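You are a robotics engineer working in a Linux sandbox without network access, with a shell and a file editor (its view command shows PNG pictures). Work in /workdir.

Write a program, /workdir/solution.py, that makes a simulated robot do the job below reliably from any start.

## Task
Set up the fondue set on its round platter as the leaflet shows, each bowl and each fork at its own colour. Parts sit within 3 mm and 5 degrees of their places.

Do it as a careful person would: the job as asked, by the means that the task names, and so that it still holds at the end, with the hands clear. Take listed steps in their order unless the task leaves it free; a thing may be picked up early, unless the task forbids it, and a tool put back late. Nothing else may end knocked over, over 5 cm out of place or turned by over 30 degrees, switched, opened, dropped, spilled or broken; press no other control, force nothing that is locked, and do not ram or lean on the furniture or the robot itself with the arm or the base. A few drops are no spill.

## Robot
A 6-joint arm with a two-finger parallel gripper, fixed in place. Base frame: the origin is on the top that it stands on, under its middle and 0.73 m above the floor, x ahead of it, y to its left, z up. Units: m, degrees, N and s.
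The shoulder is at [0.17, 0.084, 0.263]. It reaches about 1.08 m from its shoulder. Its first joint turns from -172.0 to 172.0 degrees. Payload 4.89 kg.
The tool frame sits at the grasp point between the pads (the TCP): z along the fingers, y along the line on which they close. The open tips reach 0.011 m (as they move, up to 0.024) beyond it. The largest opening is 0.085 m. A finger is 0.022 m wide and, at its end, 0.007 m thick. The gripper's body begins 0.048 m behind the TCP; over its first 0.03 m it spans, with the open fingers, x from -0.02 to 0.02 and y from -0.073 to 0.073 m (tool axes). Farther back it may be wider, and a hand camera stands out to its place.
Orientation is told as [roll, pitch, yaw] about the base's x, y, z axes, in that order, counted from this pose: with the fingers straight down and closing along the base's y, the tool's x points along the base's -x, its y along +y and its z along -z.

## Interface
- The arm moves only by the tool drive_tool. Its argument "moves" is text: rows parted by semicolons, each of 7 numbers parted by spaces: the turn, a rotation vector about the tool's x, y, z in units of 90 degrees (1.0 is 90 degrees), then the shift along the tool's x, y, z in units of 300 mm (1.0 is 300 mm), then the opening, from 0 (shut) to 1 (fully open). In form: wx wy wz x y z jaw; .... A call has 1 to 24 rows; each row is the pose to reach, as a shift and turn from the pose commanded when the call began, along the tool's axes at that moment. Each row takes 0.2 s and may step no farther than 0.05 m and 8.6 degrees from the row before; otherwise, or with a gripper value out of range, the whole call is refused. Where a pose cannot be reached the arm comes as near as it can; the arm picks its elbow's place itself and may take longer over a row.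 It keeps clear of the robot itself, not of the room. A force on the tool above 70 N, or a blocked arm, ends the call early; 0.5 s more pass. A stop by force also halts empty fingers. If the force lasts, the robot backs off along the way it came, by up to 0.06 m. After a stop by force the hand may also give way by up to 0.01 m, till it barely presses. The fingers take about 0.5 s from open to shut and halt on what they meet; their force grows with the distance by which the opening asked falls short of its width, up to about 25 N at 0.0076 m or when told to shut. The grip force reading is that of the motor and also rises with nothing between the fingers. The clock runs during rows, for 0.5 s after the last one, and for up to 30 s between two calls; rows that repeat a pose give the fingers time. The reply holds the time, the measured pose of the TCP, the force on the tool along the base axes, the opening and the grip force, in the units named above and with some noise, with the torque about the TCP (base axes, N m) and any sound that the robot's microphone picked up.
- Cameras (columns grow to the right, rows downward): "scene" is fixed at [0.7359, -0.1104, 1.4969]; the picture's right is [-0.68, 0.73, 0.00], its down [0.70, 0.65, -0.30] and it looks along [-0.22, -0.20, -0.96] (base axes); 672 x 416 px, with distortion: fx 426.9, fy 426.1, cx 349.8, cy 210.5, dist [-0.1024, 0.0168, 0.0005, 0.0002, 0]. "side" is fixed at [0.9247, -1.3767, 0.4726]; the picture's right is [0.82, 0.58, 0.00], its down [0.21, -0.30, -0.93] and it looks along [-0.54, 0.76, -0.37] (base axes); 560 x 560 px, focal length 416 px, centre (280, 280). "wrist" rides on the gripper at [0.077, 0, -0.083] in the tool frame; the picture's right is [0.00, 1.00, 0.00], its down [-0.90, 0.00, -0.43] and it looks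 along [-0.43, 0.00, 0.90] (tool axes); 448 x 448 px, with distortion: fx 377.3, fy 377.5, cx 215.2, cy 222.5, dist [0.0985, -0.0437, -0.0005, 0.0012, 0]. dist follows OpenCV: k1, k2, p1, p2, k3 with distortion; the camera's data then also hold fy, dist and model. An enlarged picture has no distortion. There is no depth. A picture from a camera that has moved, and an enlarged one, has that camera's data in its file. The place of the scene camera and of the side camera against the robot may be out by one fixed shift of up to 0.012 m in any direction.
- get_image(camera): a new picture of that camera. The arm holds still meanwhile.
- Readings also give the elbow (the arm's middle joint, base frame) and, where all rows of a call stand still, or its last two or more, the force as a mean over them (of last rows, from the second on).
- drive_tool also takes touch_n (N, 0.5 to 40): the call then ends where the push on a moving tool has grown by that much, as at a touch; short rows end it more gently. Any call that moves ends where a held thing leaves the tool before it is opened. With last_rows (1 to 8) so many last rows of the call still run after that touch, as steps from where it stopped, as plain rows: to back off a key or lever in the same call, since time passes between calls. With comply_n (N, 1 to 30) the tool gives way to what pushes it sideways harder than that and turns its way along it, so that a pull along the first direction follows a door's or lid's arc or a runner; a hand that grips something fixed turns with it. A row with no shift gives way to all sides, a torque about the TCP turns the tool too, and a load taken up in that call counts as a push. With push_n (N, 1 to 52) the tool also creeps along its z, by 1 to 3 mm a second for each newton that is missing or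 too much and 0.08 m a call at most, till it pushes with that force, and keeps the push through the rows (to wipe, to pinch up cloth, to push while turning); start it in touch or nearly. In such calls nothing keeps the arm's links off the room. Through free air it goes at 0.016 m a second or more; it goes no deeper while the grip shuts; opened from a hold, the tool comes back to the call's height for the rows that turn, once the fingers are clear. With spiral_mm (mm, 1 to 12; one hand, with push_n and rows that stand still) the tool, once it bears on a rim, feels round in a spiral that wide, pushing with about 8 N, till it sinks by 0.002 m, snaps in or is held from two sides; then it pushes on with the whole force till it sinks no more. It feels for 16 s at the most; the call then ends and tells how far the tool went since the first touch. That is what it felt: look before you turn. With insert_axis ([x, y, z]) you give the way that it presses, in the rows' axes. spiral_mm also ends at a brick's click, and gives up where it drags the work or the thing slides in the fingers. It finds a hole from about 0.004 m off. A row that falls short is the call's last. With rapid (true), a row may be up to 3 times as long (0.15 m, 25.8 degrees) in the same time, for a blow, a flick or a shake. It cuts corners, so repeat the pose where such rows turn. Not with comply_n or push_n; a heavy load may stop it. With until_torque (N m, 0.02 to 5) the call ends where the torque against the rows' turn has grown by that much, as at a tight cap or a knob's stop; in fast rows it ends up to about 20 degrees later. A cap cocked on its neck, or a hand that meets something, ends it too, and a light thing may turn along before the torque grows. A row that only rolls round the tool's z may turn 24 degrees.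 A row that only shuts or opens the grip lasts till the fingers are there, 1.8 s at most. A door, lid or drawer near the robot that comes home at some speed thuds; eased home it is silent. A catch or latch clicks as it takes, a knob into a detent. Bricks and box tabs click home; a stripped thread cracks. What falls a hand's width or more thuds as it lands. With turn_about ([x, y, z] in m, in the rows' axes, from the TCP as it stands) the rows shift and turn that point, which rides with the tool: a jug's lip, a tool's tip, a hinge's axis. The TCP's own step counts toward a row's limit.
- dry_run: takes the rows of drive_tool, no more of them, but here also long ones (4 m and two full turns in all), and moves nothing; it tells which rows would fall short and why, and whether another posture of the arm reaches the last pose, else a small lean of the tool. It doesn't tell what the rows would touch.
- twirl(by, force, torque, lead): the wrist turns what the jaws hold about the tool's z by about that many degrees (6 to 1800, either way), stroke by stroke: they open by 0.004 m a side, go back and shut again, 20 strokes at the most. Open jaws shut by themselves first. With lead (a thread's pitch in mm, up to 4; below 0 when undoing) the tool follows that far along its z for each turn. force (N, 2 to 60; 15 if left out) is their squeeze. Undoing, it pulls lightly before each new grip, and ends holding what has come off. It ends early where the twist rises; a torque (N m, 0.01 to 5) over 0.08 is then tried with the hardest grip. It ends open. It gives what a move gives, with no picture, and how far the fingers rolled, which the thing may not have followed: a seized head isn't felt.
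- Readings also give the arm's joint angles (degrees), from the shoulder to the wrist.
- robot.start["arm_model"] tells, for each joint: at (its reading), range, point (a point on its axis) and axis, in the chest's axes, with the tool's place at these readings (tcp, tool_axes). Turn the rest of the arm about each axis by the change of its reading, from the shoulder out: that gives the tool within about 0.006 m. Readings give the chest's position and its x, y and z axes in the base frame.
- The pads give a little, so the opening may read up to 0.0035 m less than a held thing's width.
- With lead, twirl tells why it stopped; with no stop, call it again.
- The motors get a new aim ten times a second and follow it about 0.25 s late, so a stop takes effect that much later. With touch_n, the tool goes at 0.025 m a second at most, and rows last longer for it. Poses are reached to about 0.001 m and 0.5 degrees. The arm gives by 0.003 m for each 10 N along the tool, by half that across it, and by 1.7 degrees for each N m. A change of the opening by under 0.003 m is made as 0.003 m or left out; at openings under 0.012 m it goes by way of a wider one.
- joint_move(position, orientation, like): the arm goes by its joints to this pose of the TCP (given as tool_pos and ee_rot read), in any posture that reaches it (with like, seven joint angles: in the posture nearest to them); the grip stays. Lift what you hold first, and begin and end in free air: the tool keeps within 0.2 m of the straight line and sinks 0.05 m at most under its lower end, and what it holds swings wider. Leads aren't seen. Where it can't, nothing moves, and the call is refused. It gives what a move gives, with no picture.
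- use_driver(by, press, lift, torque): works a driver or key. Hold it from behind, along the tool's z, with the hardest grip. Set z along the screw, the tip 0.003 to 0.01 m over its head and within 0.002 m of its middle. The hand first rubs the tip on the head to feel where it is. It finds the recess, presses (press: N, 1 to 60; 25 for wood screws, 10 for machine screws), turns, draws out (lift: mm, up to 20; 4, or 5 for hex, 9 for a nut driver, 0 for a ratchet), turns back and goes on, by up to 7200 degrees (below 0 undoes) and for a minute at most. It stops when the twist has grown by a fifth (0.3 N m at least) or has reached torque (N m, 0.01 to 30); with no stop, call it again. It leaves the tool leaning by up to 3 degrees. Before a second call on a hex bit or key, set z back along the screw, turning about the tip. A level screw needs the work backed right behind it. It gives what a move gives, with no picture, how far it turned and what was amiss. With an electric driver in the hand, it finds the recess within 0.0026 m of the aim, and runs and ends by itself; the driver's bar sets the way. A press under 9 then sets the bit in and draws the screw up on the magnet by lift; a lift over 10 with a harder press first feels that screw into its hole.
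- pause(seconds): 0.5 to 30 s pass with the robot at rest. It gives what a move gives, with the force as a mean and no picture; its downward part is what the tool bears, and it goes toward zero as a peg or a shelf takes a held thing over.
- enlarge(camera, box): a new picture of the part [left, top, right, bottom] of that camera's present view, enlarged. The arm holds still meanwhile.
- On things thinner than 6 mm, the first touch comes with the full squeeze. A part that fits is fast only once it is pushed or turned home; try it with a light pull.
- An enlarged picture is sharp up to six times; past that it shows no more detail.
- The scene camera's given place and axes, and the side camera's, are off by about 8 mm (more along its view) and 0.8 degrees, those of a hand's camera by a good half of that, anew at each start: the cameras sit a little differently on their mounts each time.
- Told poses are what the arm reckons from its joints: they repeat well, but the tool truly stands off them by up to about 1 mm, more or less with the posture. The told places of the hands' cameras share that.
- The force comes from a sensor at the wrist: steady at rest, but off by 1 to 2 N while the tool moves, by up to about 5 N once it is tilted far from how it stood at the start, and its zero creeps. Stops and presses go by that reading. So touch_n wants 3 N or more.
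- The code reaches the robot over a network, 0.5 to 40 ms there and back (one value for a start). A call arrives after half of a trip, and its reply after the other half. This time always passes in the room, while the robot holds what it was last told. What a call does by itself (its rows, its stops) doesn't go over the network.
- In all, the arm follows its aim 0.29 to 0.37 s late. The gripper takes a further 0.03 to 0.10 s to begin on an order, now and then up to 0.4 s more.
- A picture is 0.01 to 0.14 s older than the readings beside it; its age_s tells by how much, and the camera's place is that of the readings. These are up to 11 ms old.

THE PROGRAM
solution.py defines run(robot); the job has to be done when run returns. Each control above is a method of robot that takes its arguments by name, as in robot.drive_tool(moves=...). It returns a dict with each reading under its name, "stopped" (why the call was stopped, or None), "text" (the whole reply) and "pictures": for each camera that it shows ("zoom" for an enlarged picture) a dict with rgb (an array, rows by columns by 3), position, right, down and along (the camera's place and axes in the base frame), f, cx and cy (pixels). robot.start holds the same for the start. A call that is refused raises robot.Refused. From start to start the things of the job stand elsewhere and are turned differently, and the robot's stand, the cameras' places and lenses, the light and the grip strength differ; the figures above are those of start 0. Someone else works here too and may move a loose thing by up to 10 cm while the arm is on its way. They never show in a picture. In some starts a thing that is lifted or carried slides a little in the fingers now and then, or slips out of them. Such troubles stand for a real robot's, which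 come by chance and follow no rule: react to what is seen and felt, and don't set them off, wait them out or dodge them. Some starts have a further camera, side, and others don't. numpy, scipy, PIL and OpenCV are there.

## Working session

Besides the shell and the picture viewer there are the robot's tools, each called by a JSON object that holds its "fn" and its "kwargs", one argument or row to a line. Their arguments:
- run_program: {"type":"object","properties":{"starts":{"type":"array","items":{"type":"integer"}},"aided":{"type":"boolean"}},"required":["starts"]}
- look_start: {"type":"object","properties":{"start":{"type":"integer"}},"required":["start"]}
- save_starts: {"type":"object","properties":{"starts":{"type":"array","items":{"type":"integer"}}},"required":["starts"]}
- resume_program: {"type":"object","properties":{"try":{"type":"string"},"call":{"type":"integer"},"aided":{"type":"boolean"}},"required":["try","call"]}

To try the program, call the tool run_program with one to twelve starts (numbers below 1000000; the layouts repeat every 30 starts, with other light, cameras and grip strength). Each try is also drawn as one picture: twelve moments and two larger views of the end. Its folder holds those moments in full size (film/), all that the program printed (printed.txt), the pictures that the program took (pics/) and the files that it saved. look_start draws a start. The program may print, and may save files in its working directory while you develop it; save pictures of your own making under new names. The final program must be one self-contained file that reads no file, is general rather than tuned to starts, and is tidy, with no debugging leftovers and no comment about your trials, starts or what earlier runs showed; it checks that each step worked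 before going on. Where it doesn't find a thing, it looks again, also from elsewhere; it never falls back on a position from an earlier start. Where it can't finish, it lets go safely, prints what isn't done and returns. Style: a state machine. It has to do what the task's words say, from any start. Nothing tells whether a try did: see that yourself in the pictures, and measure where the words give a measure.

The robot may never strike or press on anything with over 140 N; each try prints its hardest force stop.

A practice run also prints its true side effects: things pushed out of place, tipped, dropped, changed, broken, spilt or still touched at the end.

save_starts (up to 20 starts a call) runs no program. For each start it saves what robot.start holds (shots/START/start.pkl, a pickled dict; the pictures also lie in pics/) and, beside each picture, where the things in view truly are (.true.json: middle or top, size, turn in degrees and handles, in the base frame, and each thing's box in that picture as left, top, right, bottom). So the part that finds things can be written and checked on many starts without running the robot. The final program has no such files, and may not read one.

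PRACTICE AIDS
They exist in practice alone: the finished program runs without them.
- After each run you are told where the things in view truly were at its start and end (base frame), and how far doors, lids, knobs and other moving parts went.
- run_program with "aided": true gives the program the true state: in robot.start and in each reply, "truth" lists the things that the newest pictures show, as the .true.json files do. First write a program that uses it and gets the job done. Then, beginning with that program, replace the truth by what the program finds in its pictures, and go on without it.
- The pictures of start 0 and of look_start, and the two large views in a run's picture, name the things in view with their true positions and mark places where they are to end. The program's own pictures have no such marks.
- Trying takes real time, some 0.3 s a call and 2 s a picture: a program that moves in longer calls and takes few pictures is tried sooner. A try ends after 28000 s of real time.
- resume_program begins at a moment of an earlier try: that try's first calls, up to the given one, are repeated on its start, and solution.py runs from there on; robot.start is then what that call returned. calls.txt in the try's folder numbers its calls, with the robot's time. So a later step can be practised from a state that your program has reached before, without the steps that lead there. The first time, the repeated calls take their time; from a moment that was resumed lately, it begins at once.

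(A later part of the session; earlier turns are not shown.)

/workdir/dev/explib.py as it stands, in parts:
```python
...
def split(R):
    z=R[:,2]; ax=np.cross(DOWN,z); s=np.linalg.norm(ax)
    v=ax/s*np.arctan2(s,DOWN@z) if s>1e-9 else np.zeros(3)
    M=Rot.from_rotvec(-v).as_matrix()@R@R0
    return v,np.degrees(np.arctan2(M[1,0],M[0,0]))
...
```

```bash
mkdir -p /workdir/src; cd /workdir; cat > src/a_geometry.py <<'E'
"""Sets up the fondue set on its platter, in the leaflet's order, guided by the wrist camera.

Poses are 4 x 4 matrices in the base frame; lengths are in metres and angles in degrees.
A part's own frame has its origin in the middle of its foot and z along its axis.
"""
import itertools

import cv2
import numpy as np
from scipy.optimize import least_squares
from scipy.spatial.transform import Rotation


# ------------------------------------------------------------------ geometry

UP = np.array([0.0, 0.0, 1.0])
FINGERS_DOWN = np.diag([-1.0, 1.0, -1.0])
norm = np.linalg.norm


def unit(v):
    return np.asarray(v, float) / norm(v)


def wrap(angle, period=360.0):
    return (angle + period / 2) % period - period / 2


def polar(radius, angle, z=0.0):
    a = np.radians(angle)
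    return np.array([radius * np.cos(a), radius * np.sin(a), z])


def azimuth(v):
    return np.degrees(np.arctan2(v[1], v[0]))


def rotation(vector):
    """Rotation matrix of a rotation vector given in degrees."""
    return cv2.Rodrigues(np.radians(np.asarray(vector, float)))[0]


def rotation_vector(matrix):
    return Rotation.from_matrix(matrix).as_rotvec(degrees=True)


def frame(position=(0, 0, 0), axes=np.eye(3)):
    pose = np.eye(4)
    pose[:3, :3], pose[:3, 3] = axes, position
    return pose


def spun(yaw, position=(0, 0, 0)):
    return frame(position, rotation(yaw * UP))


def inverse(pose):
    return frame(-pose[:3, :3].T @ pose[:3, 3], pose[:3, :3].T)


def apply(pose, points):
    return np.asarray(points, float) @ pose[:3, :3].T + pose[:3, 3]


def shifted(pose, shift):
    return frame(pose[:3, 3] + shift, pose[:3, :3])


def swing(start, end):
    """Rotation vector of the shortest turn from one direction to another."""
    axis = np.cross(start, end)
    if norm(axis) < 1e-9:
        return np.zeros(3) if np.dot(start, end) > 0 else np.array([180.0, 0, 0])
    return unit(axis) * np.degrees(np.arctan2(norm(axis), np.dot(start, end)))


def tilt_of(pose):
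    return norm(swing(UP, pose[:3, 2]))


def yaw_of(pose):
    return azimuth(rotation(swing(pose[:3, 2], UP)) @ pose[:3, 0])


def hand_pose(position, yaw, pitch=0.0, roll=0.0):
    """Fingers down, turned by yaw, then pitched about the closing line and rolled."""
    axes = rotation(yaw * UP) @ FINGERS_DOWN @ rotation([0, pitch, 0]) @ rotation([roll, 0, 0])
    return frame(position, axes)


def circle(radius, count, centre=(0, 0, 0), start=0.0):
    a = start + np.arange(count) * 2 * np.pi / count
    return np.stack([radius * np.cos(a), radius * np.sin(a), 0 * a], 1) + centre


def line_distance(points, start, end):
    line = end - start
    along = np.clip((points - start) @ line / (line @ line + 1e-12), 0, 1)
    return norm(points - start - along[:, None] * line, axis=1)


def box_distance(points, low, high):
    """Signed distances (points by boxes) to boxes that lie along the axes."""
    outside = np.maximum(low - points[:, None], points[:, None] - high)
    return norm(np.maximum(outside, 0), axis=2) + np.minimum(outside.max(2), 0)
E
cat > src/b_parts.py <<'E'


# ------------------------------------------------------------------ the set, as the leaflet shows it

SEAT_ANGLE = dict(red=90, purple=150, white=210, blue=270, yellow=30, green=330)
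TUBE_ANGLE = dict(red=60, purple=120, white=180, blue=240, yellow=0, green=300)
SEAT_CIRCLE, TUBE_CIRCLE, LEG_CIRCLE = 0.1075, 0.1255, 0.059
PLATTER_TOP, TUBE_TOP = 0.020, 0.082
RACK_TOP, FORK_PITCH, FORK_LENGTH = 0.068, 0.040, 0.230
TRAY_TOP = 0.008


def upright(radius, bottom, top, at=(0, 0, 0)):
    return np.array(at) + bottom * UP, np.array(at) + top * UP, radius


# Rough solids for keeping clear: cylinders given by both ends and the radius.
SOLIDS = dict(
    burner=[upright(0.029, 0, 0.030)],
    top=[upright(0.030, 0, 0.009), upright(0.016, 0.009, 0.023)],
    bowl=[upright(0.029, 0, 0.036)],
    stand=[upright(0.066, 0.078, 0.088)] + [upright(0.004, 0, 0.08, polar(LEG_CIRCLE, a)) for a in (0, 120, 240)],
    pot=[upright(0.070, 0, 0.085), (polar(0.07, 0, 0.055), polar(0.17, 0, 0.075), 0.012)],
    ring=[upright(0.064, 0, 0.014), upright(0.028, 0.014, 0.028)],
    fork=[upright(0.004, 0, 0.14), upright(0.008, 0.14, FORK_LENGTH)],
    platter=[upright(0.145, 0.015, 0.024)]
    + [upright(0.0075, 0.02, TUBE_TOP, polar(TUBE_CIRCLE, a)) for a in TUBE_ANGLE.values()],
    rack=[(np.array([x, -0.125, z]), np.array([x, 0.125, z]), 0.010) for x in (-0.01, 0.01) for z in (0.03, 0.06)],
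)
# Smallest turn about its axis that leaves a part looking the same (0: any turn does).
SYMMETRY = dict(burner=0, top=0, bowl=0, stand=120, pot=360, ring=60, fork=0)


def outline(solids):
    """Balls (x, y, z, radius) that trace the surface of a set of cylinders."""
    balls = []
    for start, end, radius in solids:
        levels = np.linspace(start, end, int(norm(end - start) / 0.014) + 2)
        if radius <= 0.012:
            balls += [[*level, radius] for level in levels]
            continue
        rings = [(level, radius) for level in levels] + [(end, r) for r in np.arange(0.01, radius - 0.01, 0.025)]
        for level, r in rings:
            balls += [[*point, 0.001] for point in circle(r, int(r / 0.0022) + 6, level)]
    return np.array(balls)


OUTLINES = {kind: outline(solids) for kind, solids in SOLIDS.items()}


class Thing:
    """A loose thing and where it was last seen."""

    def __init__(self, kind, colour=None):
        self.kind, self.colour = kind, colour
        self.name = f"{colour} {kind}" if colour else kind
        self.pose = None
        self.placed = False

    @property
    def position(self):
        return self.pose[:3, 3]

    def balls(self):
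        balls = OUTLINES[self.kind]
        return np.c_[apply(self.pose, balls[:, :3]), balls[:, 3]]

    def place_on_platter(self):
        """The thing's goal in the platter's frame."""
        if self.kind == "bowl":
            return frame(polar(SEAT_CIRCLE, SEAT_ANGLE[self.colour], PLATTER_TOP))
        if self.kind == "fork":
            return frame(polar(TUBE_CIRCLE, TUBE_ANGLE[self.colour], PLATTER_TOP))
        height = dict(burner=0.0, top=0.024, stand=0.0, pot=0.082, ring=0.163)[self.kind]
        return spun(SEAT_ANGLE["green"] if self.kind == "pot" else 0, (PLATTER_TOP + height) * UP)
E
cat > src/c_arm.py <<'E'


# ------------------------------------------------------------------ the arm's shape and its clearance

FULL_OPENING = 0.085
SHOULDER = np.array([0.06, 0.0, 0.263])
UPPER_ARM, FOREARM = 0.425, 0.392
LINK_RADII = np.array([0.080, 0.080, 0.065, 0.060, 0.046])
ARM_MARGIN = 0.008


def posture(pose):
    """Joint angles (1, 2, 4, 5, 6, 7) and the links' end points, or None out of reach."""
    tcp, x, y, z = pose[:3, 3], pose[:3, 0], pose[:3, 1], pose[:3, 2]
    wrist = tcp - 0.242 * z - SHOULDER
    if np.hypot(*wrist[:2]) < 0.2:
        return None
    j1 = np.arctan2(wrist[1], wrist[0]) - np.arcsin(0.134 / np.hypot(*wrist[:2]))
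    ahead = np.array([np.cos(j1), np.sin(j1), 0])
    side = np.array([-ahead[1], ahead[0], 0])
    if abs(z @ side) > 0.95:
        return None
    link = unit(z[2] * -ahead + (z @ ahead) * UP)
    knuckle = wrist - 0.1 * link
    out, up = knuckle @ ahead, knuckle[2]
    bend = (out ** 2 + up ** 2 - UPPER_ARM ** 2 - FOREARM ** 2) / (2 * UPPER_ARM * FOREARM)
    if not -0.92 < bend < 0.965:
        return None
    j4 = np.arccos(bend)
    j2 = np.arctan2(out, up) - np.arctan2(FOREARM * np.sin(j4), UPPER_ARM + FOREARM * bend)
    j5 = j2 + j4 + np.arctan2(link[2], link @ ahead)
    joints = np.degrees([j1, j2, j4, j5, np.arccos(z @ side), np.arctan2(y @ link, -x @ link)])
    if abs(joints[5]) > 168 or not -55 < joints[3] < 200:
        return None
    elbow = UPPER_ARM * (np.sin(j2) * ahead + np.cos(j2) * UP)
    links = [(0.138 * side, elbow + 0.138 * side), (elbow + 0.007 * side, knuckle - 0.127 * side),
             (knuckle - 0.127 * side, knuckle), (knuckle, wrist), (wrist, wrist + 0.11 * z)]
    return joints, np.array(links) + SHOULDER


def finger_reach(gap):
    """How far the finger tips stand out beyond the TCP."""
    return np.sqrt(0.0572 ** 2 - (gap / 2 - 0.005) ** 2) - 0.0332


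def hand_boxes(gap):
    """Boxes in the tool frame, for y >= 0: pad, finger, linkage, body and camera mount."""
    tip, half = finger_reach(gap), gap / 2
    boxes = np.array([[-0.011, half, tip - 0.02, 0.011, half + 0.010, tip],
                      [-0.012, half, tip - 0.04, 0.012, half + 0.016, tip - 0.018],
                      [-0.020, max(half - 0.012, 0), -0.05, 0.020, half + 0.031, tip - 0.036],
                      [-0.020, -0.1, -0.100, 0.020, 0.062 + 0.13 * gap, -0.048],
                      [-0.042, -0.1, -0.150, 0.042, 0.042, -0.075],
                      [-0.064, -0.1, -0.116, 0.103, 0.024, -0.072]])
    return boxes[:, :3], boxes[:, 3:]


def load_distance(solids, points):
    """Signed distances from points, given in a part's frame, to that part."""
    nearest = []
    for start, end, radius in solids:
        length = norm(end - start)
        along = (points - start) @ (end - start) / length
        across = norm(points - start - np.outer(along / length, end - start), axis=1)
        outside = np.stack([across - radius, np.maximum(-along, along - length)], 1)
        nearest.append(norm(np.maximum(outside, 0), axis=1) + np.minimum(outside.max(1), 0))
    return np.min(nearest, 0)


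class Space:
    """Tells how much room the arm, the hand and a held part have among the obstacles."""

    def __init__(self, balls):
        self.points, self.radii = balls[:, :3], balls[:, 3]

    def arm_room(self, pose):
        found = posture(pose)
        if found is None:
            return -1.0
        room = 1.0
        for (start, end), radius in zip(found[1], LINK_RADII):
            low = min(start[2], end[2])
            near = self.points[:, 2] > low - radius - 0.05
            gaps = line_distance(self.points[near], start, end) - self.radii[near]
            room = min(room, gaps.min(initial=low - TRAY_TOP) - radius - ARM_MARGIN)
        return room

    def hand_room(self, pose, gap):
        low, high = hand_boxes(gap)
        local = apply(inverse(pose), self.points)
        local[:, 1] = abs(local[:, 1])
        near = (abs(local - [0.02, 0, -0.06]) < [0.14, 0.13, 0.14]).all(1)
        gaps = box_distance(local[near], low, high).min(1) - self.radii[near]
        rise = pose[2, :3] * [1, -np.sign(pose[2, 1]), 1]
        lowest = pose[2, 3] + (np.where(rise > 0, low, high) @ rise).min()
        return gaps.min(initial=lowest + 0.005)

    def load_room(self, pose, kind):
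        local = apply(inverse(pose), self.points)
        near = norm(local, axis=1) < 0.3
        gaps = load_distance(SOLIDS[kind], local[near]) - self.radii[near]
        balls = OUTLINES[kind]
        return gaps.min(initial=(apply(pose, balls[:, :3])[:, 2] - balls[:, 3]).min() - TRAY_TOP)

    def room(self, poses, gap, load=None, give_up=-0.02):
        """The least room along the poses; load is (kind, the part's pose in the tool frame)."""
        least = 1.0
        for pose in poses:
            least = min(least, self.arm_room(pose))
            if least > give_up:
                least = min(least, self.hand_room(pose, gap))
            if least > give_up and load:
                least = min(least, self.load_room(pose @ load[1], load[0]))
            if least <= give_up:
                break
        return least


def lean_and_yaw(pose):
    """Splits the tool's orientation; the yaw is unwound as the last joint has to turn."""
    lean = swing(-UP, pose[:3, 2])
    yaw = azimuth(rotation(-lean) @ -pose[:3, 0])
    wrist = pose[:3, 3] - 0.242 * pose[:3, 2] - SHOULDER
    found = posture(pose)
    natural = found[0][0] - found[0][5] if found else azimuth(wrist) - 15
    return lean, natural + wrap(yaw - natural)


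def between(start, end, step=0.045, turn=8.0):
    """Poses along the straight way from one pose (left out) to another."""
    (lean0, yaw0), (lean1, yaw1) = lean_and_yaw(start), lean_and_yaw(end)
    shift = end[:3, 3] - start[:3, 3]
    count = int(max(norm(shift) / step, (abs(yaw1 - yaw0) + norm(lean1 - lean0)) / turn) + 0.999)
    return [frame(start[:3, 3] + f * shift,
                  rotation(lean0 + f * (lean1 - lean0)) @ rotation((yaw0 + f * (yaw1 - yaw0)) * UP) @ FINGERS_DOWN)
            for f in np.linspace(0, 1, max(count, 1) + 1)[1:]]


def along_way(corners, step=0.045, turn=8.0):
    return [pose for start, end in zip(corners, corners[1:]) for pose in between(start, end, step, turn)]


def find_way(space, start, end, gap, load=None):
    """Corners of a short way with good room between two poses, or None."""
    def at_height(pose, z):
        return shifted(pose, max(z - pose[2, 3], 0) * UP)

    def candidates():
        yield []
        low, middle = min(start[2, 3], end[2, 3]), (start[:3, 3] + end[:3, 3]) / 2
        for z in low + np.array([0.03, 0.07, 0.12, 0.18, 0.25, 0.32]):
            above_start, above_end = at_height(start, z), at_height(end, z)
            yield [above_start, above_end]
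            halfway = between(above_start, above_end, 0.01)
            for out in (0.07, 0.15):
                yield [above_start, shifted(halfway[len(halfway) // 2], [out, 0, 0]), above_end]
        random = np.random.default_rng(0)
        for _ in range(120):
            z = low + random.uniform(0.02, 0.32)
            via = [*(middle[:2] + random.normal([0.06, 0], 0.1)), z]
            yield [at_height(start, z * random.integers(2)), frame(via, start[:3, :3]),
                   frame(via, end[:3, :3]), at_height(end, z * random.integers(2))]

    wanted = min(0.015, space.room([start, end], gap, load) - 0.002)
    best, best_room = None, min(wanted, 0.003) - 0.002
    for vias in candidates():
        corners = [start]
        for pose in vias + [end]:
            if not np.allclose(pose, corners[-1], atol=1e-4):
                corners.append(pose)
        room = space.room(along_way(corners, 0.02), gap, load, give_up=best_room)
        if room >= wanted:
            return corners[1:]
        if room > best_room:
            best, best_room = corners[1:], room
    return best


# ------------------------------------------------------------------ driving the arm

class Arm:
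    """Drives the tool by absolute poses and keeps track of the pose last commanded."""

    def __init__(self, robot):
        self.robot = robot
        self.read(robot.start)
        self.aim = self.pose
        self.opening = min(self.gap, FULL_OPENING)

    def read(self, reply):
        self.reply = reply
        axes = Rotation.from_euler("xyz", reply["ee_rot"], degrees=True).as_matrix() @ FINGERS_DOWN
        self.pose = frame(reply["tool_pos"], axes)
        self.gap = reply["finger_gap"]
        self.force = np.array(reply.get("mean force", reply["force"]))

    def drive(self, poses, **options):
        """Runs through the poses, one to a row; returns why it was stopped, or None."""
        while poses:
            back = inverse(self.aim)
            batch = list(itertools.takewhile(lambda pose: np.trace(back[:3, :3] @ pose[:3, :3]) > -0.9, poses[:24]))
            poses = poses[len(batch):]
            rows = [[*rotation_vector(step[:3, :3]) / 90, *step[:3, 3] / 0.3, self.opening / FULL_OPENING]
                    for step in (back @ pose for pose in batch)]
            moves = ";".join(" ".join(f"{value:.5f}" for value in row) for row in rows)
            self.read(self.robot.drive_tool(moves=moves, **options))
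            stopped = self.reply["stopped"]
            if stopped and "row's line" in stopped:
                line = batch[-1][:3, 3] - self.aim[:3, 3]
                done = (self.pose[:3, 3] - self.aim[:3, 3]) @ line / (line @ line + 1e-12)
                self.aim = shifted(self.aim, done * line)
            elif stopped or norm(batch[-1][:3, 3] - self.pose[:3, 3]) > 0.015:
                self.aim = self.pose
                stopped = stopped or "fell short"
            else:
                self.aim = batch[-1]
            if stopped:
                return stopped
        return None

    def move(self, *corners, step=0.045, turn=8.0, rest=1, **options):
        poses = along_way([self.aim, *corners], step, turn) or [self.aim]
        return self.drive(poses + poses[-1:] * rest, **options)

    def feel(self, pose, force=4.0, step=0.005):
        """Creeps toward the pose; tells whether it met something on the way."""
        return self.move(pose, step=step, rest=0, touch_n=force) is not None

    def set_opening(self, opening):
        self.opening = float(np.clip(opening, 0, FULL_OPENING))
        return self.drive([self.aim] * 3)
E
cat > dev/build.py <<'E'
import sys,glob
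"""build.py [extra files...] : concatenates src/*.py (+ extra) into solution.py"""
args=sys.argv[1:]
src=sorted(glob.glob('src/*.py'))
if args and args[0].startswith('-'):
    src=[s for s in src if s[4] in args[0][1:]]; args=args[1:]
open('solution.py','w').write(''.join(open(f).read() for f in src+args))
E
cat > tmp/t1.py <<'E'
import time
exec(open('solution.py').read())
import sys; sys.path.insert(0,'dev'); import explib
for p,y,pi in [([.5,-.2,.2],0,0),([.4,-.5,.1],-60,25),([.3,-.6,.1],40,-20)]:
    T=hand_pose(p,y,pi); print(posture(T)[0].round(2),explib.ik(T[:3,3],T[:3,:3])[0].round(2),lean_and_yaw(T))
print({k:len(v) for k,v in OUTLINES.items()})
E
python3 dev/build.py; python3 tmp/t1.py
```

```text
[-40.54   7.6  120.57 128.17  90.   -40.54] [-40.54   7.6  120.57 128.17  90.   -40.54] (array([0., 0., 0.]), np.float64(0.0))
[-67.32  41.17  83.26  99.61  93.09  -6.64] [-67.32  41.17  83.26  99.61  93.09  -6.64] (array([21.65063509, 12.5       , -0.        ]), np.float64(-59.99999999999999))
[ -86.29   38.15   91.24  117.23   74.   -128.01] [ -86.29   38.15   91.24  117.23   74.   -128.01] (array([ 12.85575219, -15.32088886,   0.        ]), np.float64(39.999999999999986))
{'burner': 86, 'top': 87, 'bowl': 86, 'stand': 124, 'pot': 336, 'ring': 200, 'fork': 20, 'platter': 342, 'rack': 76}
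```

```bash
cd /workdir; cat > src/d_grasp.py <<'E'


# ------------------------------------------------------------------ choosing how to hold a part

# Width between the pads, opening on the way in, and the lowest level the finger tips may reach.
GRIPS = dict(burner=(0.058, 0.070, 0.011), top=(0.031, 0.046, 0.0115), bowl=(0.058, 0.070, 0.013),
             stand=(0.014, 0.034, 0.070), pot=(0.003, 0.026, 0.060), ring=(0.055, 0.072, 0.0165),
             fork=(0.012, 0.030, 0.198))
APPROACH = 0.06


def grips_for(kind):
    """Tool poses in the part's frame that hold it, with a cost for the less steady ones."""
    width, _, floor = GRIPS[kind]
    for pitch in (0, 15, -15, 25, -25, 35, -35, 45, -45):
        lean = np.radians(pitch)
        height = floor + finger_reach(width) * np.cos(lean) + 0.011 * abs(np.sin(lean))
        cost = abs(pitch) / 45 + 0.1 * (pitch < 0)
        for yaw in range(0, 360, 15):
            if kind not in ("stand", "pot"):
                yield hand_pose(height * UP, yaw, pitch), cost
            elif kind == "stand" or abs(wrap(yaw)) > 40:
                for side in (90, -90):
                    rim = LEG_CIRCLE if kind == "stand" else 0.057
                    yield hand_pose(polar(rim, yaw, height), yaw + side, pitch), cost


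def backed_off(pose, distance):
    return shifted(pose, -distance * pose[:3, 2])


def goals_for(kind, goal):
    """The poses that look the same as the goal."""
    return [goal @ spun(yaw) for yaw in range(0, 360, SYMMETRY[kind] or 15)]


def room_to_work(space, pose, opening, rise):
    """Room for going in to the pose, opening or shutting there, and lifting."""
    poses = [pose, backed_off(pose, 0.02), backed_off(pose, APPROACH), shifted(pose, rise / 2 * UP),
             shifted(pose, rise * UP)]
    return space.room(poses, opening, give_up=0.0)


def choose_release(space, kind, in_hand, goal, present):
    """The tool pose that sets the held part on its goal with good room and little turning."""
    best = (-np.inf, -1.0, None)
    present_yaw = lean_and_yaw(present)[1]
    for target in goals_for(kind, goal):
        pose = target @ inverse(in_hand)
        room = room_to_work(space, pose, GRIPS[kind][1], 0.07)
        score = min(room, 0.012) / 0.003 - abs(lean_and_yaw(pose)[1] - present_yaw) / 240
        if room > 0 and score > best[0]:
            best = (score, room, pose)
    return best


def choose_grip(space, thing, goal, present):
    """The grip that leaves the most room both where the part is and where it is to go."""
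    present_yaw = lean_and_yaw(present)[1]
    ranked = []
    for grip, cost in grips_for(thing.kind):
        pose = thing.pose @ grip
        room = room_to_work(space, pose, GRIPS[thing.kind][1], 0.07)
        if room > 0:
            ranked.append((min(room, 0.012) / 0.003 - cost - abs(lean_and_yaw(pose)[1] - present_yaw) / 480, grip))
    best, best_score = None, -np.inf
    for score, grip in sorted(ranked, key=lambda entry: -entry[0])[:80]:
        if score + 4 <= best_score + 0.15:
            break
        score += choose_release(space, thing.kind, inverse(grip), goal, thing.pose @ grip)[0]
        if score > best_score:
            best, best_score = grip, score
    return best
E
cat > dev/phys.py <<'E'

import pickle,time
NAMES={'burner':'spirit burner','top':'burner top','stand':'iron pot stand','pot':'fondue pot','ring':'splash ring','platter':'fondue platter'}
HEIGHT=dict(burner=.03,top=.023,bowl=.036,stand=.088,pot=.085,ring=.028,fork=.23,platter=.082)
def tname(t): return NAMES.get(t.kind) or (f'{t.colour} sauce bowl' if t.kind=='bowl' else f'{t.colour} fondue fork')
class Spy:
    def __init__(s,r): s.r=r; s.start=r.start; s.log=[]; s.truth={}; s.tag=''; s.n=0; s.note(r.start); s.arm=None
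    def note(s,rep):
        for t in rep.get('truth',[]): s.truth[t['name']]=t
    def __getattr__(s,n):
        def f(**k):
            rep=getattr(s.r,n)(**k); s.note(rep); s.n+=1
            if rep.get('pictures'): s.log.append((f'{s.n}_{s.tag}',dict(rep,tool=s.arm.pose,gap=s.arm.gap)))
            if rep['stopped']: print('   STOP',s.n,s.tag,rep['stopped'][:110],rep.get('force'))
            if 'heard' in rep['text'] or 'sound' in rep['text']: print('   SOUND',s.n,[l for l in rep['text'].split('\n') if 'heard' in l or 'sound' in l])
            return rep
        return f
def run(robot):
    r=Spy(robot)
    try: phys(r)
    finally: pickle.dump(r.log,open('log.pkl','wb'))
def phys(r):
    arm=Arm(r); r.arm=arm
    things=[Thing(k) for k in('platter','burner','top')]+[Thing('bowl',c) for c in SEAT_ANGLE]+[Thing(k) for k in('stand','pot','ring')]+[Thing('fork',c) for c in ('green','purple','red','white','blue','yellow')]
    N={t.name:t for t in things}; rack=Thing('rack'); platter=N['platter']
    def sync():
        for t in things:
            q=r.truth.get(tname(t))
            if q: t.pose=spun(q['yaw'],q['centre'])@frame([-.05*(t.kind=='pot'),0,-HEIGHT[t.kind]/2])
    def setrack():
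        a,b=N['green fork'].position,N['yellow fork'].position
        rack.pose=spun(azimuth(b-a)-90,(a+b)/2*[1,1,0])
    def space(*skip):
        p=platter.position
        leaf=np.array([[p[0]-.185-.68*z,p[1]+y,z,.005] for z in np.arange(0,.27,.03) for y in np.arange(-.24,.25,.03)])
        return Space(np.vstack([t.balls() for t in things+[rack] if t.pose is not None and t not in skip]+[leaf]))
    def travel(pose,skip=(),load=None):
        way=find_way(space(*skip),arm.aim,pose,arm.gap,load)
        if way is None: raise RuntimeError('no way')
        return arm.move(*way)
    def pic(tag,cam='wrist'): r.tag=tag; r.get_image(camera=cam); sync()
    def show(t,tag):
        q=r.truth[tname(t)]; rel=inverse(arm.pose)@t.pose
        print(f"  {tag} t={arm.reply['time_s']} gap {arm.gap} F {arm.force} T {arm.reply['torque']} c {q['centre']} yaw {q['yaw']} tilt {q['tilt']} inhand {(apply(inverse(arm.pose),q['centre'])*1000).round(1)}")
    def view(target,dist,yaw,pitch=25.5):
        T=hand_pose([0,0,0],yaw,pitch); R=T[:3,:3]
        return shifted(T,np.array(target)-dist*R@[-.431,0,.9024]-R@[.077,0,-.083])
    def drag(to):
        setrack(); m=rack.position.copy(); arm.set_opening(.052)
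        H=lambda dx,z:hand_pose([m[0]+dx,m[1],z],0,65)
        travel(H(.08,.13)); pic('rack'); arm.move(H(.06,.094)); pic('rack'); arm.move(H(-.014,.094),step=.02)
        arm.feel(H(-.014,.07),3); arm.move(shifted(arm.aim,[to-m[0]+.008,0,0]),step=.004)
        arm.move(shifted(arm.aim,[0,0,.012]),step=.01); arm.move(shifted(arm.aim,[.08,0,.01]),step=.02); arm.move(shifted(arm.aim,[0.02,0,.08]))
        pic('dragged'); setrack(); print('rack',m,rack.position,yaw_of(rack.pose))
    def carry(t,goal):
        t0=time.process_time()
        g=choose_grip(space(t),t,goal,arm.aim)
        if g is None: print('NO GRIP',t.name); return
        P=t.pose@g; print(t.name,'lean,yaw',[np.round(v) for v in lean_and_yaw(P)],'cpu',round(time.process_time()-t0,1))
        arm.set_opening(GRIPS[t.kind][1])
        travel(backed_off(P,APPROACH)); pic(t.name+'_hover')
        P2=t.pose@g
        if SYMMETRY[t.kind]==0: P2=frame(P[:3,3]*0+P2[:3,3],P[:3,:3])
        if norm(P2[:3,3]-P[:3,3])>.004: print('  MOVED',(P2[:3,3]-P[:3,3]).round(3)); travel(backed_off(P2,APPROACH))
        arm.move(backed_off(P2,.035),rest=0); arm.feel(P2,5); pic(t.name+'_at'); show(t,'before')
        arm.set_opening(0); sync(); show(t,'shut')
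        rise=.075 if t.kind=='fork' else .05
        arm.move(shifted(arm.aim,rise*UP),step=.015,rest=3); pic(t.name+'_lifted'); show(t,'lifted')
        if t.kind in('stand','pot','fork','ring','top') and 'side' in r.start['pictures']:
            c=r.start['pictures']['side']; v=np.array([c['right'],c['down'],c['along']])@(t.position+.04*UP-c['position']); u=c['f']*v[:2]/v[2]+280; h=c['f']*.12/v[2]
            r.tag=t.name+'_side'; r.enlarge(camera='side',box=[int(b) for b in np.clip([u[0]-h,u[1]-h,u[0]+h,u[1]+h],0,560)])
        ih=inverse(arm.aim)@t.pose
        _,room,Q=choose_release(space(t),t.kind,ih,goal,arm.aim)
        print('  release',[np.round(v) for v in lean_and_yaw(Q)],round(room,3))
        up=.075 if t.kind=='fork' else .07 if t.kind!='stand' else .075
        travel(shifted(Q,up*UP),[t],(t.kind,ih)); pic(t.name+'_over'); show(t,'over')
        d=(goal[:3,3]-t.position)*[1,1,0]; Q=shifted(Q,d)
        arm.move(shifted(Q,(.068 if t.kind=='fork' else .016)*UP),step=.02); pic(t.name+'_low')
        hit=arm.feel(shifted(Q,-.02*UP),3,.003); sync(); show(t,'down'); print('  height off',round((arm.pose[2,3]-Q[2,3])*1000,1),hit)
        arm.set_opening(GRIPS[t.kind][1]); arm.move(backed_off(arm.aim,APPROACH),step=.02); pic(t.name+'_done')
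        L=inverse(platter.pose)@t.pose; print('  in platter r,a,z',round(np.hypot(*L[:2,3])*1000,1),round(azimuth(L[:3,3]),1),round(L[2,3]*1000,1),'yaw',round(yaw_of(L)),'tilt',r.truth[tname(t)]['tilt'])
    sync(); setrack()
    travel(view(rack.position+[.15,0,0],.45,0)); pic('tray')
    strays=[t for t in things if t.kind in('burner','top','bowl') and t.position[0]>rack.position[0]+.215]
    for k,t in enumerate(strays): carry(t,frame([platter.position[0]+.195,platter.position[1]+.11-.085*k,0]))
    drag(.295)
    for k,(yaw,pitch,d) in enumerate([(0,25.5,.42),(-90,25.5,.3),(-150,10,.35),(45,5,.3),(-45,40,.3)]):
        for off in ([0,0,0],[.06,0,0]):
            try: travel(view(platter.position+off+.05*UP,d,yaw,pitch)); pic('platter')
            except RuntimeError: print('no view',k)
    seq=things[1:]
    seq[2:8]=sorted(seq[2:8],key=lambda t:-t.position[0])
    for t in seq:
        if t.kind=='stand':
            drag(.38)
            travel(view([.35,-.78,.05],.5,-70,10)); pic('mat')
        carry(t,platter.pose@t.place_on_platter())
E
python3 dev/build.py dev/phys.py; python3 -c "import solution"
```

```text
(no output)
```

{"fn": "run_program", "kwargs": {
  "starts": [16],
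  "aided": true
}}

```text
start 16: the program crashed; ended at 3 s after 2 calls; force stops 0; side effects: none; picture: runs/013_start16/film.png
truly, at the start (base frame, m): fondue platter middle [0.301, -0.478, 0.041], turned 95.0 degrees; spirit burner middle [0.418, -0.26, 0.023], turned 84.0 degrees; burner top middle [0.537, -0.162, 0.012], turned -14.0 degrees; iron pot stand middle [0.439, -0.749, 0.052], turned 85.0 degrees; fondue pot middle [0.171, -0.89, 0.051], turned -156.0 degrees; splash ring middle [0.423, -0.909, 0.022], turned 85.0 degrees; red sauce bowl middle [0.369, -0.131, 0.026], turned -172.0 degrees; red fondue fork middle [0.247, -0.17, 0.123], turned 90.0 degrees; yellow sauce bowl middle [0.443, -0.187, 0.026], turned 90.0 degrees; yellow fondue fork middle [0.246, -0.05, 0.123], turned 90.0 degrees; green sauce bowl middle [0.374, -0.013, 0.026], turned -165.0 degrees; green fondue fork middle [0.247, -0.25, 0.123], turned 90.0 degrees; blue sauce bowl middle [0.456, -0.012, 0.026], turned -78.0 degrees; blue fondue fork middle [0.247, -0.09, 0.123], turned 90.0 degrees; white sauce bowl middle [0.443, -0.111, 0.026], turned 90.0 degrees; white fondue fork middle [0.247, -0.13, 0.123], turned 90.0 degrees
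truly, at the end (base frame, m): fondue platter middle [0.301, -0.478, 0.041], turned 95.0 degrees; spirit burner middle [0.418, -0.26, 0.023], turned 84.0 degrees; burner top middle [0.537, -0.162, 0.012], turned -14.0 degrees; iron pot stand middle [0.439, -0.749, 0.052], turned 85.0 degrees; fondue pot middle [0.171, -0.89, 0.051], turned -156.0 degrees; splash ring middle [0.423, -0.909, 0.022], turned 85.0 degrees; red sauce bowl middle [0.369, -0.131, 0.026], turned -172.0 degrees; red fondue fork middle [0.247, -0.17, 0.123], turned 90.0 degrees; yellow sauce bowl middle [0.443, -0.187, 0.026], turned 90.0 degrees; yellow fondue fork middle [0.246, -0.05, 0.123], turned 90.0 degrees; green sauce bowl middle [0.374, -0.013, 0.026], turned -165.0 degrees; green fondue fork middle [0.247, -0.25, 0.123], turned 90.0 degrees; blue sauce bowl middle [0.456, -0.012, 0.026], turned -78.0 degrees; blue fondue fork middle [0.247, -0.09, 0.123], turned 90.0 degrees; white sauce bowl middle [0.443, -0.111, 0.026], turned 90.0 degrees; white fondue fork middle [0.247, -0.13, 0.123], turned 90.0 degrees
Traceback (most recent call last):
  File "solution.py", line 504, in run
    try: phys(r)
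         ~~~~^^^
  File "solution.py", line 568, in phys
    strays=[t for t in things if t.kind in('burner','top','bowl') and t.position[0]>rack.position[0]+.215]
                                                                      ^^^^^^^^^^
  File "solution.py", line 167, in position
    return self.pose[:3, 3]
           ~~~~~~~~~^^^^^^^
TypeError: 'NoneType' object is not subscriptable
```

```bash
cd /workdir; python3 - <<'E'
s=open('dev/phys.py').read()
s=s.replace("""    def setrack():
        a,b=N['green fork'].position,N['yellow fork'].position
""","""        N['purple fork'].pose=frame((N['green fork'].position+N['red fork'].position)/2) if not N['green fork'].placed else N['purple fork'].pose
    def purple():
        c=r.log[-1][1]['pictures']['wrist']; h=cv2.cvtColor(c['rgb'],cv2.COLOR_RGB2HSV)
        m=((h[...,0]>125)&(h[...,0]<160)&(h[...,1]>80)&(h[...,2]>25)).astype(np.uint8); m=cv2.morphologyEx(m,cv2.MORPH_CLOSE,np.ones((5,5)))
        n,l,st,ce=cv2.connectedComponentsWithStats(m); X=[]
        for k in np.argsort(-st[1:,4])[:3]+1:
            d=c['along']+(ce[k,0]-c['cx'])/c['f']*c['right']+(ce[k,1]-c['cy'])/c['f']*c['down']; x=c['position']+d*(.03-c['position'][2])/d[2]
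            if x[1]>-.31: N['purple bowl'].pose=frame([*x[:2],.008]); print('purple',x); break
    def setrack():
        a,b=N['green fork'].position,N['yellow fork'].position
""")
s=s.replace("pic('tray')\n","pic('tray'); purple()\n")
s=s.replace("pic('dragged'); setrack();","pic('dragged'); setrack(); N['purple bowl'].pose=shifted(N['purple bowl'].pose,rack.position-m);")
s=s.replace("        carry(t,platter.pose@t.place_on_platter())","        if t.colour!='purple': t.placed=True; carry(t,platter.pose@t.place_on_platter())")
s=s.replace("t.position[0]>rack.position[0]+.215]","t.position[0]>rack.position[0]+.225]")
open('dev/phys.py','w').write(s)
E
python3 dev/build.py dev/phys.py; python3 -c "import solution"
```

```text
(no output)
```

{"fn": "run_program", "kwargs": {
  "starts": [16],
  "aided": true
}}

```text
start 16: the program ran to its end; ended at 433 s after 333 calls; force stops 0; side effects: none; picture: runs/014_start16/film.png
truly, at the start (base frame, m): fondue platter middle [0.301, -0.478, 0.041], turned 95.0 degrees; spirit burner middle [0.418, -0.26, 0.023], turned 84.0 degrees; burner top middle [0.537, -0.162, 0.012], turned -14.0 degrees; iron pot stand middle [0.439, -0.749, 0.052], turned 85.0 degrees; fondue pot middle [0.171, -0.89, 0.051], turned -156.0 degrees; splash ring middle [0.423, -0.909, 0.022], turned 85.0 degrees; red sauce bowl middle [0.369, -0.131, 0.026], turned -172.0 degrees; red fondue fork middle [0.247, -0.17, 0.123], turned 90.0 degrees; yellow sauce bowl middle [0.443, -0.187, 0.026], turned 90.0 degrees; yellow fondue fork middle [0.246, -0.05, 0.123], turned 90.0 degrees; green sauce bowl middle [0.374, -0.013, 0.026], turned -165.0 degrees; green fondue fork middle [0.247, -0.25, 0.123], turned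 90.0 degrees; blue sauce bowl middle [0.456, -0.012, 0.026], turned -78.0 degrees; blue fondue fork middle [0.247, -0.09, 0.123], turned 90.0 degrees; white sauce bowl middle [0.443, -0.111, 0.026], turned 90.0 degrees; white fondue fork middle [0.247, -0.13, 0.123], turned 90.0 degrees
truly, at the end (base frame, m): fondue platter middle [0.301, -0.478, 0.041], turned 95.0 degrees; spirit burner middle [0.301, -0.478, 0.037], turned 80.0 degrees; burner top middle [0.302, -0.478, 0.057], turned -10.0 degrees; iron pot stand middle [0.301, -0.479, 0.066], turned 95.0 degrees; fondue pot middle [0.319, -0.435, 0.145], turned 67.0 degrees; splash ring middle [0.301, -0.479, 0.195], turned 95.0 degrees; red sauce bowl middle [0.193, -0.487, 0.04], turned 126.0 degrees; red fondue fork middle [0.183, -0.429, 0.137], turned 95.0 degrees; yellow sauce bowl middle [0.24, -0.389, 0.04], turned -25.0 degrees; yellow fondue fork middle [0.29, -0.347, 0.137], turned 95.0 degrees; green sauce bowl middle [0.347, -0.381, 0.04], turned 155.0 degrees; green fondue fork middle [0.408, -0.411, 0.137], turned 95.0 degrees; blue sauce bowl middle [0.408, -0.469, 0.04], turned -100.0 degrees; blue fondue fork middle [0.422, -0.532, 0.137], turned 95.0 degrees; white sauce bowl middle [0.363, -0.567, 0.04], turned 107.0 degrees; white fondue fork middle [0.318, -0.603, 0.137], turned 95.0 degrees
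 yaw 95.0 tilt 0 inhand [  0.3  -0.6 107.8]
   STOP 294 white fork_low stopped in row 24: the force on the tool changed by as much as was asked; the commanded pose now lies on the r [-0.7, -0.2, 0.6]
  down t=381.7 gap 0.0115 F [-0.7 -0.2  0.6] T [0.05, -0.08, 0.02] c [0.312, -0.604, 0.137] yaw 95.0 tilt 0 inhand [ -0.5  -0.7 107.5]
  height off 2.5 True
  in platter r,a,z 126.2 -177.3 22.0 yaw 0 tilt 5
blue fork lean,yaw [array([0., 0., 0.]), np.float64(-90.0)] cpu 0.2
  before t=392.3 gap 0.0297 F [-0.3 -0.3  0.8] T [0.06, -0.06, 0.02] c [0.383, -0.09, 0.123] yaw 90.0 tilt 1 inhand [  0.    1.  107.4]
  shut t=393.8 gap 0.0115 F [-0.2   0.    0.84] T [0.01, -0.06, 0.02] c [0.382, -0.09, 0.123] yaw 90.0 tilt 0 inhand [  0.   -0.  107.6]
  lifted t=396.1 gap 0.0115 F [-0.32  0.15 -0.19] T [-0.01, -0.02, 0.01] c [0.382, -0.09, 0.198] yaw 90.0 tilt 0 inhand [ -0.2  -0.  107.4]
  release [array([0., 0., 0.]), np.float64(-85.0)] 0.041
  over t=399.7 gap 0.0115 F [-0.1  0.2  0.1] T [-0.02, -0.02, 0.04] c [0.414, -0.531, 0.21] yaw 94.0 tilt 0 inhand [ -0.6  -0.2 107.1]
   STOP 312 blue fork_low stopped in row 24: the force on the tool changed by as much as was asked; the commanded pose now lies on the r [-0.2, 0.0, 1.4]
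  down t=406.3 gap 0.0115 F [-0.2  0.   1.4] T [-0.01, -0.03, 0.02] c [0.415, -0.532, 0.137] yaw 94.0 tilt 0 inhand [ -1.5  -1.  107.5]
  height off 2.5 True
  in platter r,a,z 132.5 -119.1 22.0 yaw 0 tilt 5
yellow fork lean,yaw [array([0., 0., 0.]), np.float64(-91.0)] cpu 0.3
  before t=416.8 gap 0.0297 F [-0.2 -0.2  0.5] T [0.05, -0.04, 0.01] c [0.381, -0.05, 0.123] yaw 89.0 tilt 1 inhand [ -0.3   0.9 107.4]
  shut t=418.3 gap 0.0115 F [ 0.34 -0.14  0.77] T [0.03, -0.24, 0.02] c [0.381, -0.05, 0.123] yaw 89.0 tilt 1 inhand [ -0.3   0.3 107.5]
  lifted t=420.6 gap 0.0115 F [-0.35 -0.06 -0.04] T [0.04, -0.06, 0.01] c [0.381, -0.05, 0.198] yaw 89.0 tilt 0 inhand [ -0.4   0.9 107.4]
  release [array([0., 0., 0.]), np.float64(-85.0)] 0.048
  over t=423.2 gap 0.0115 F [-0.1  0.   0. ] T [0.02, -0.03, 0.02] c [0.289, -0.353, 0.21] yaw 95.0 tilt 0 inhand [1.00e-01 5.00e-01 1.07e+02]
   STOP 330 yellow fork_low stopped in row 24: the force on the tool changed by as much as was asked; the commanded pose now lies on the r [-0.6, -0.2, 0.9]
  down t=429.8 gap 0.0115 F [-0.6 -0.2  0.9] T [0.03, -0.09, 0.02] c [0.29, -0.353, 0.137] yaw 95.0 tilt 0 inhand [ 1.000e-01 -5.000e-01  1.077e+02]
  height off 2.7 True
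  in platter r,a,z 131.5 -0.2 22.0 yaw 0 tilt 3
```

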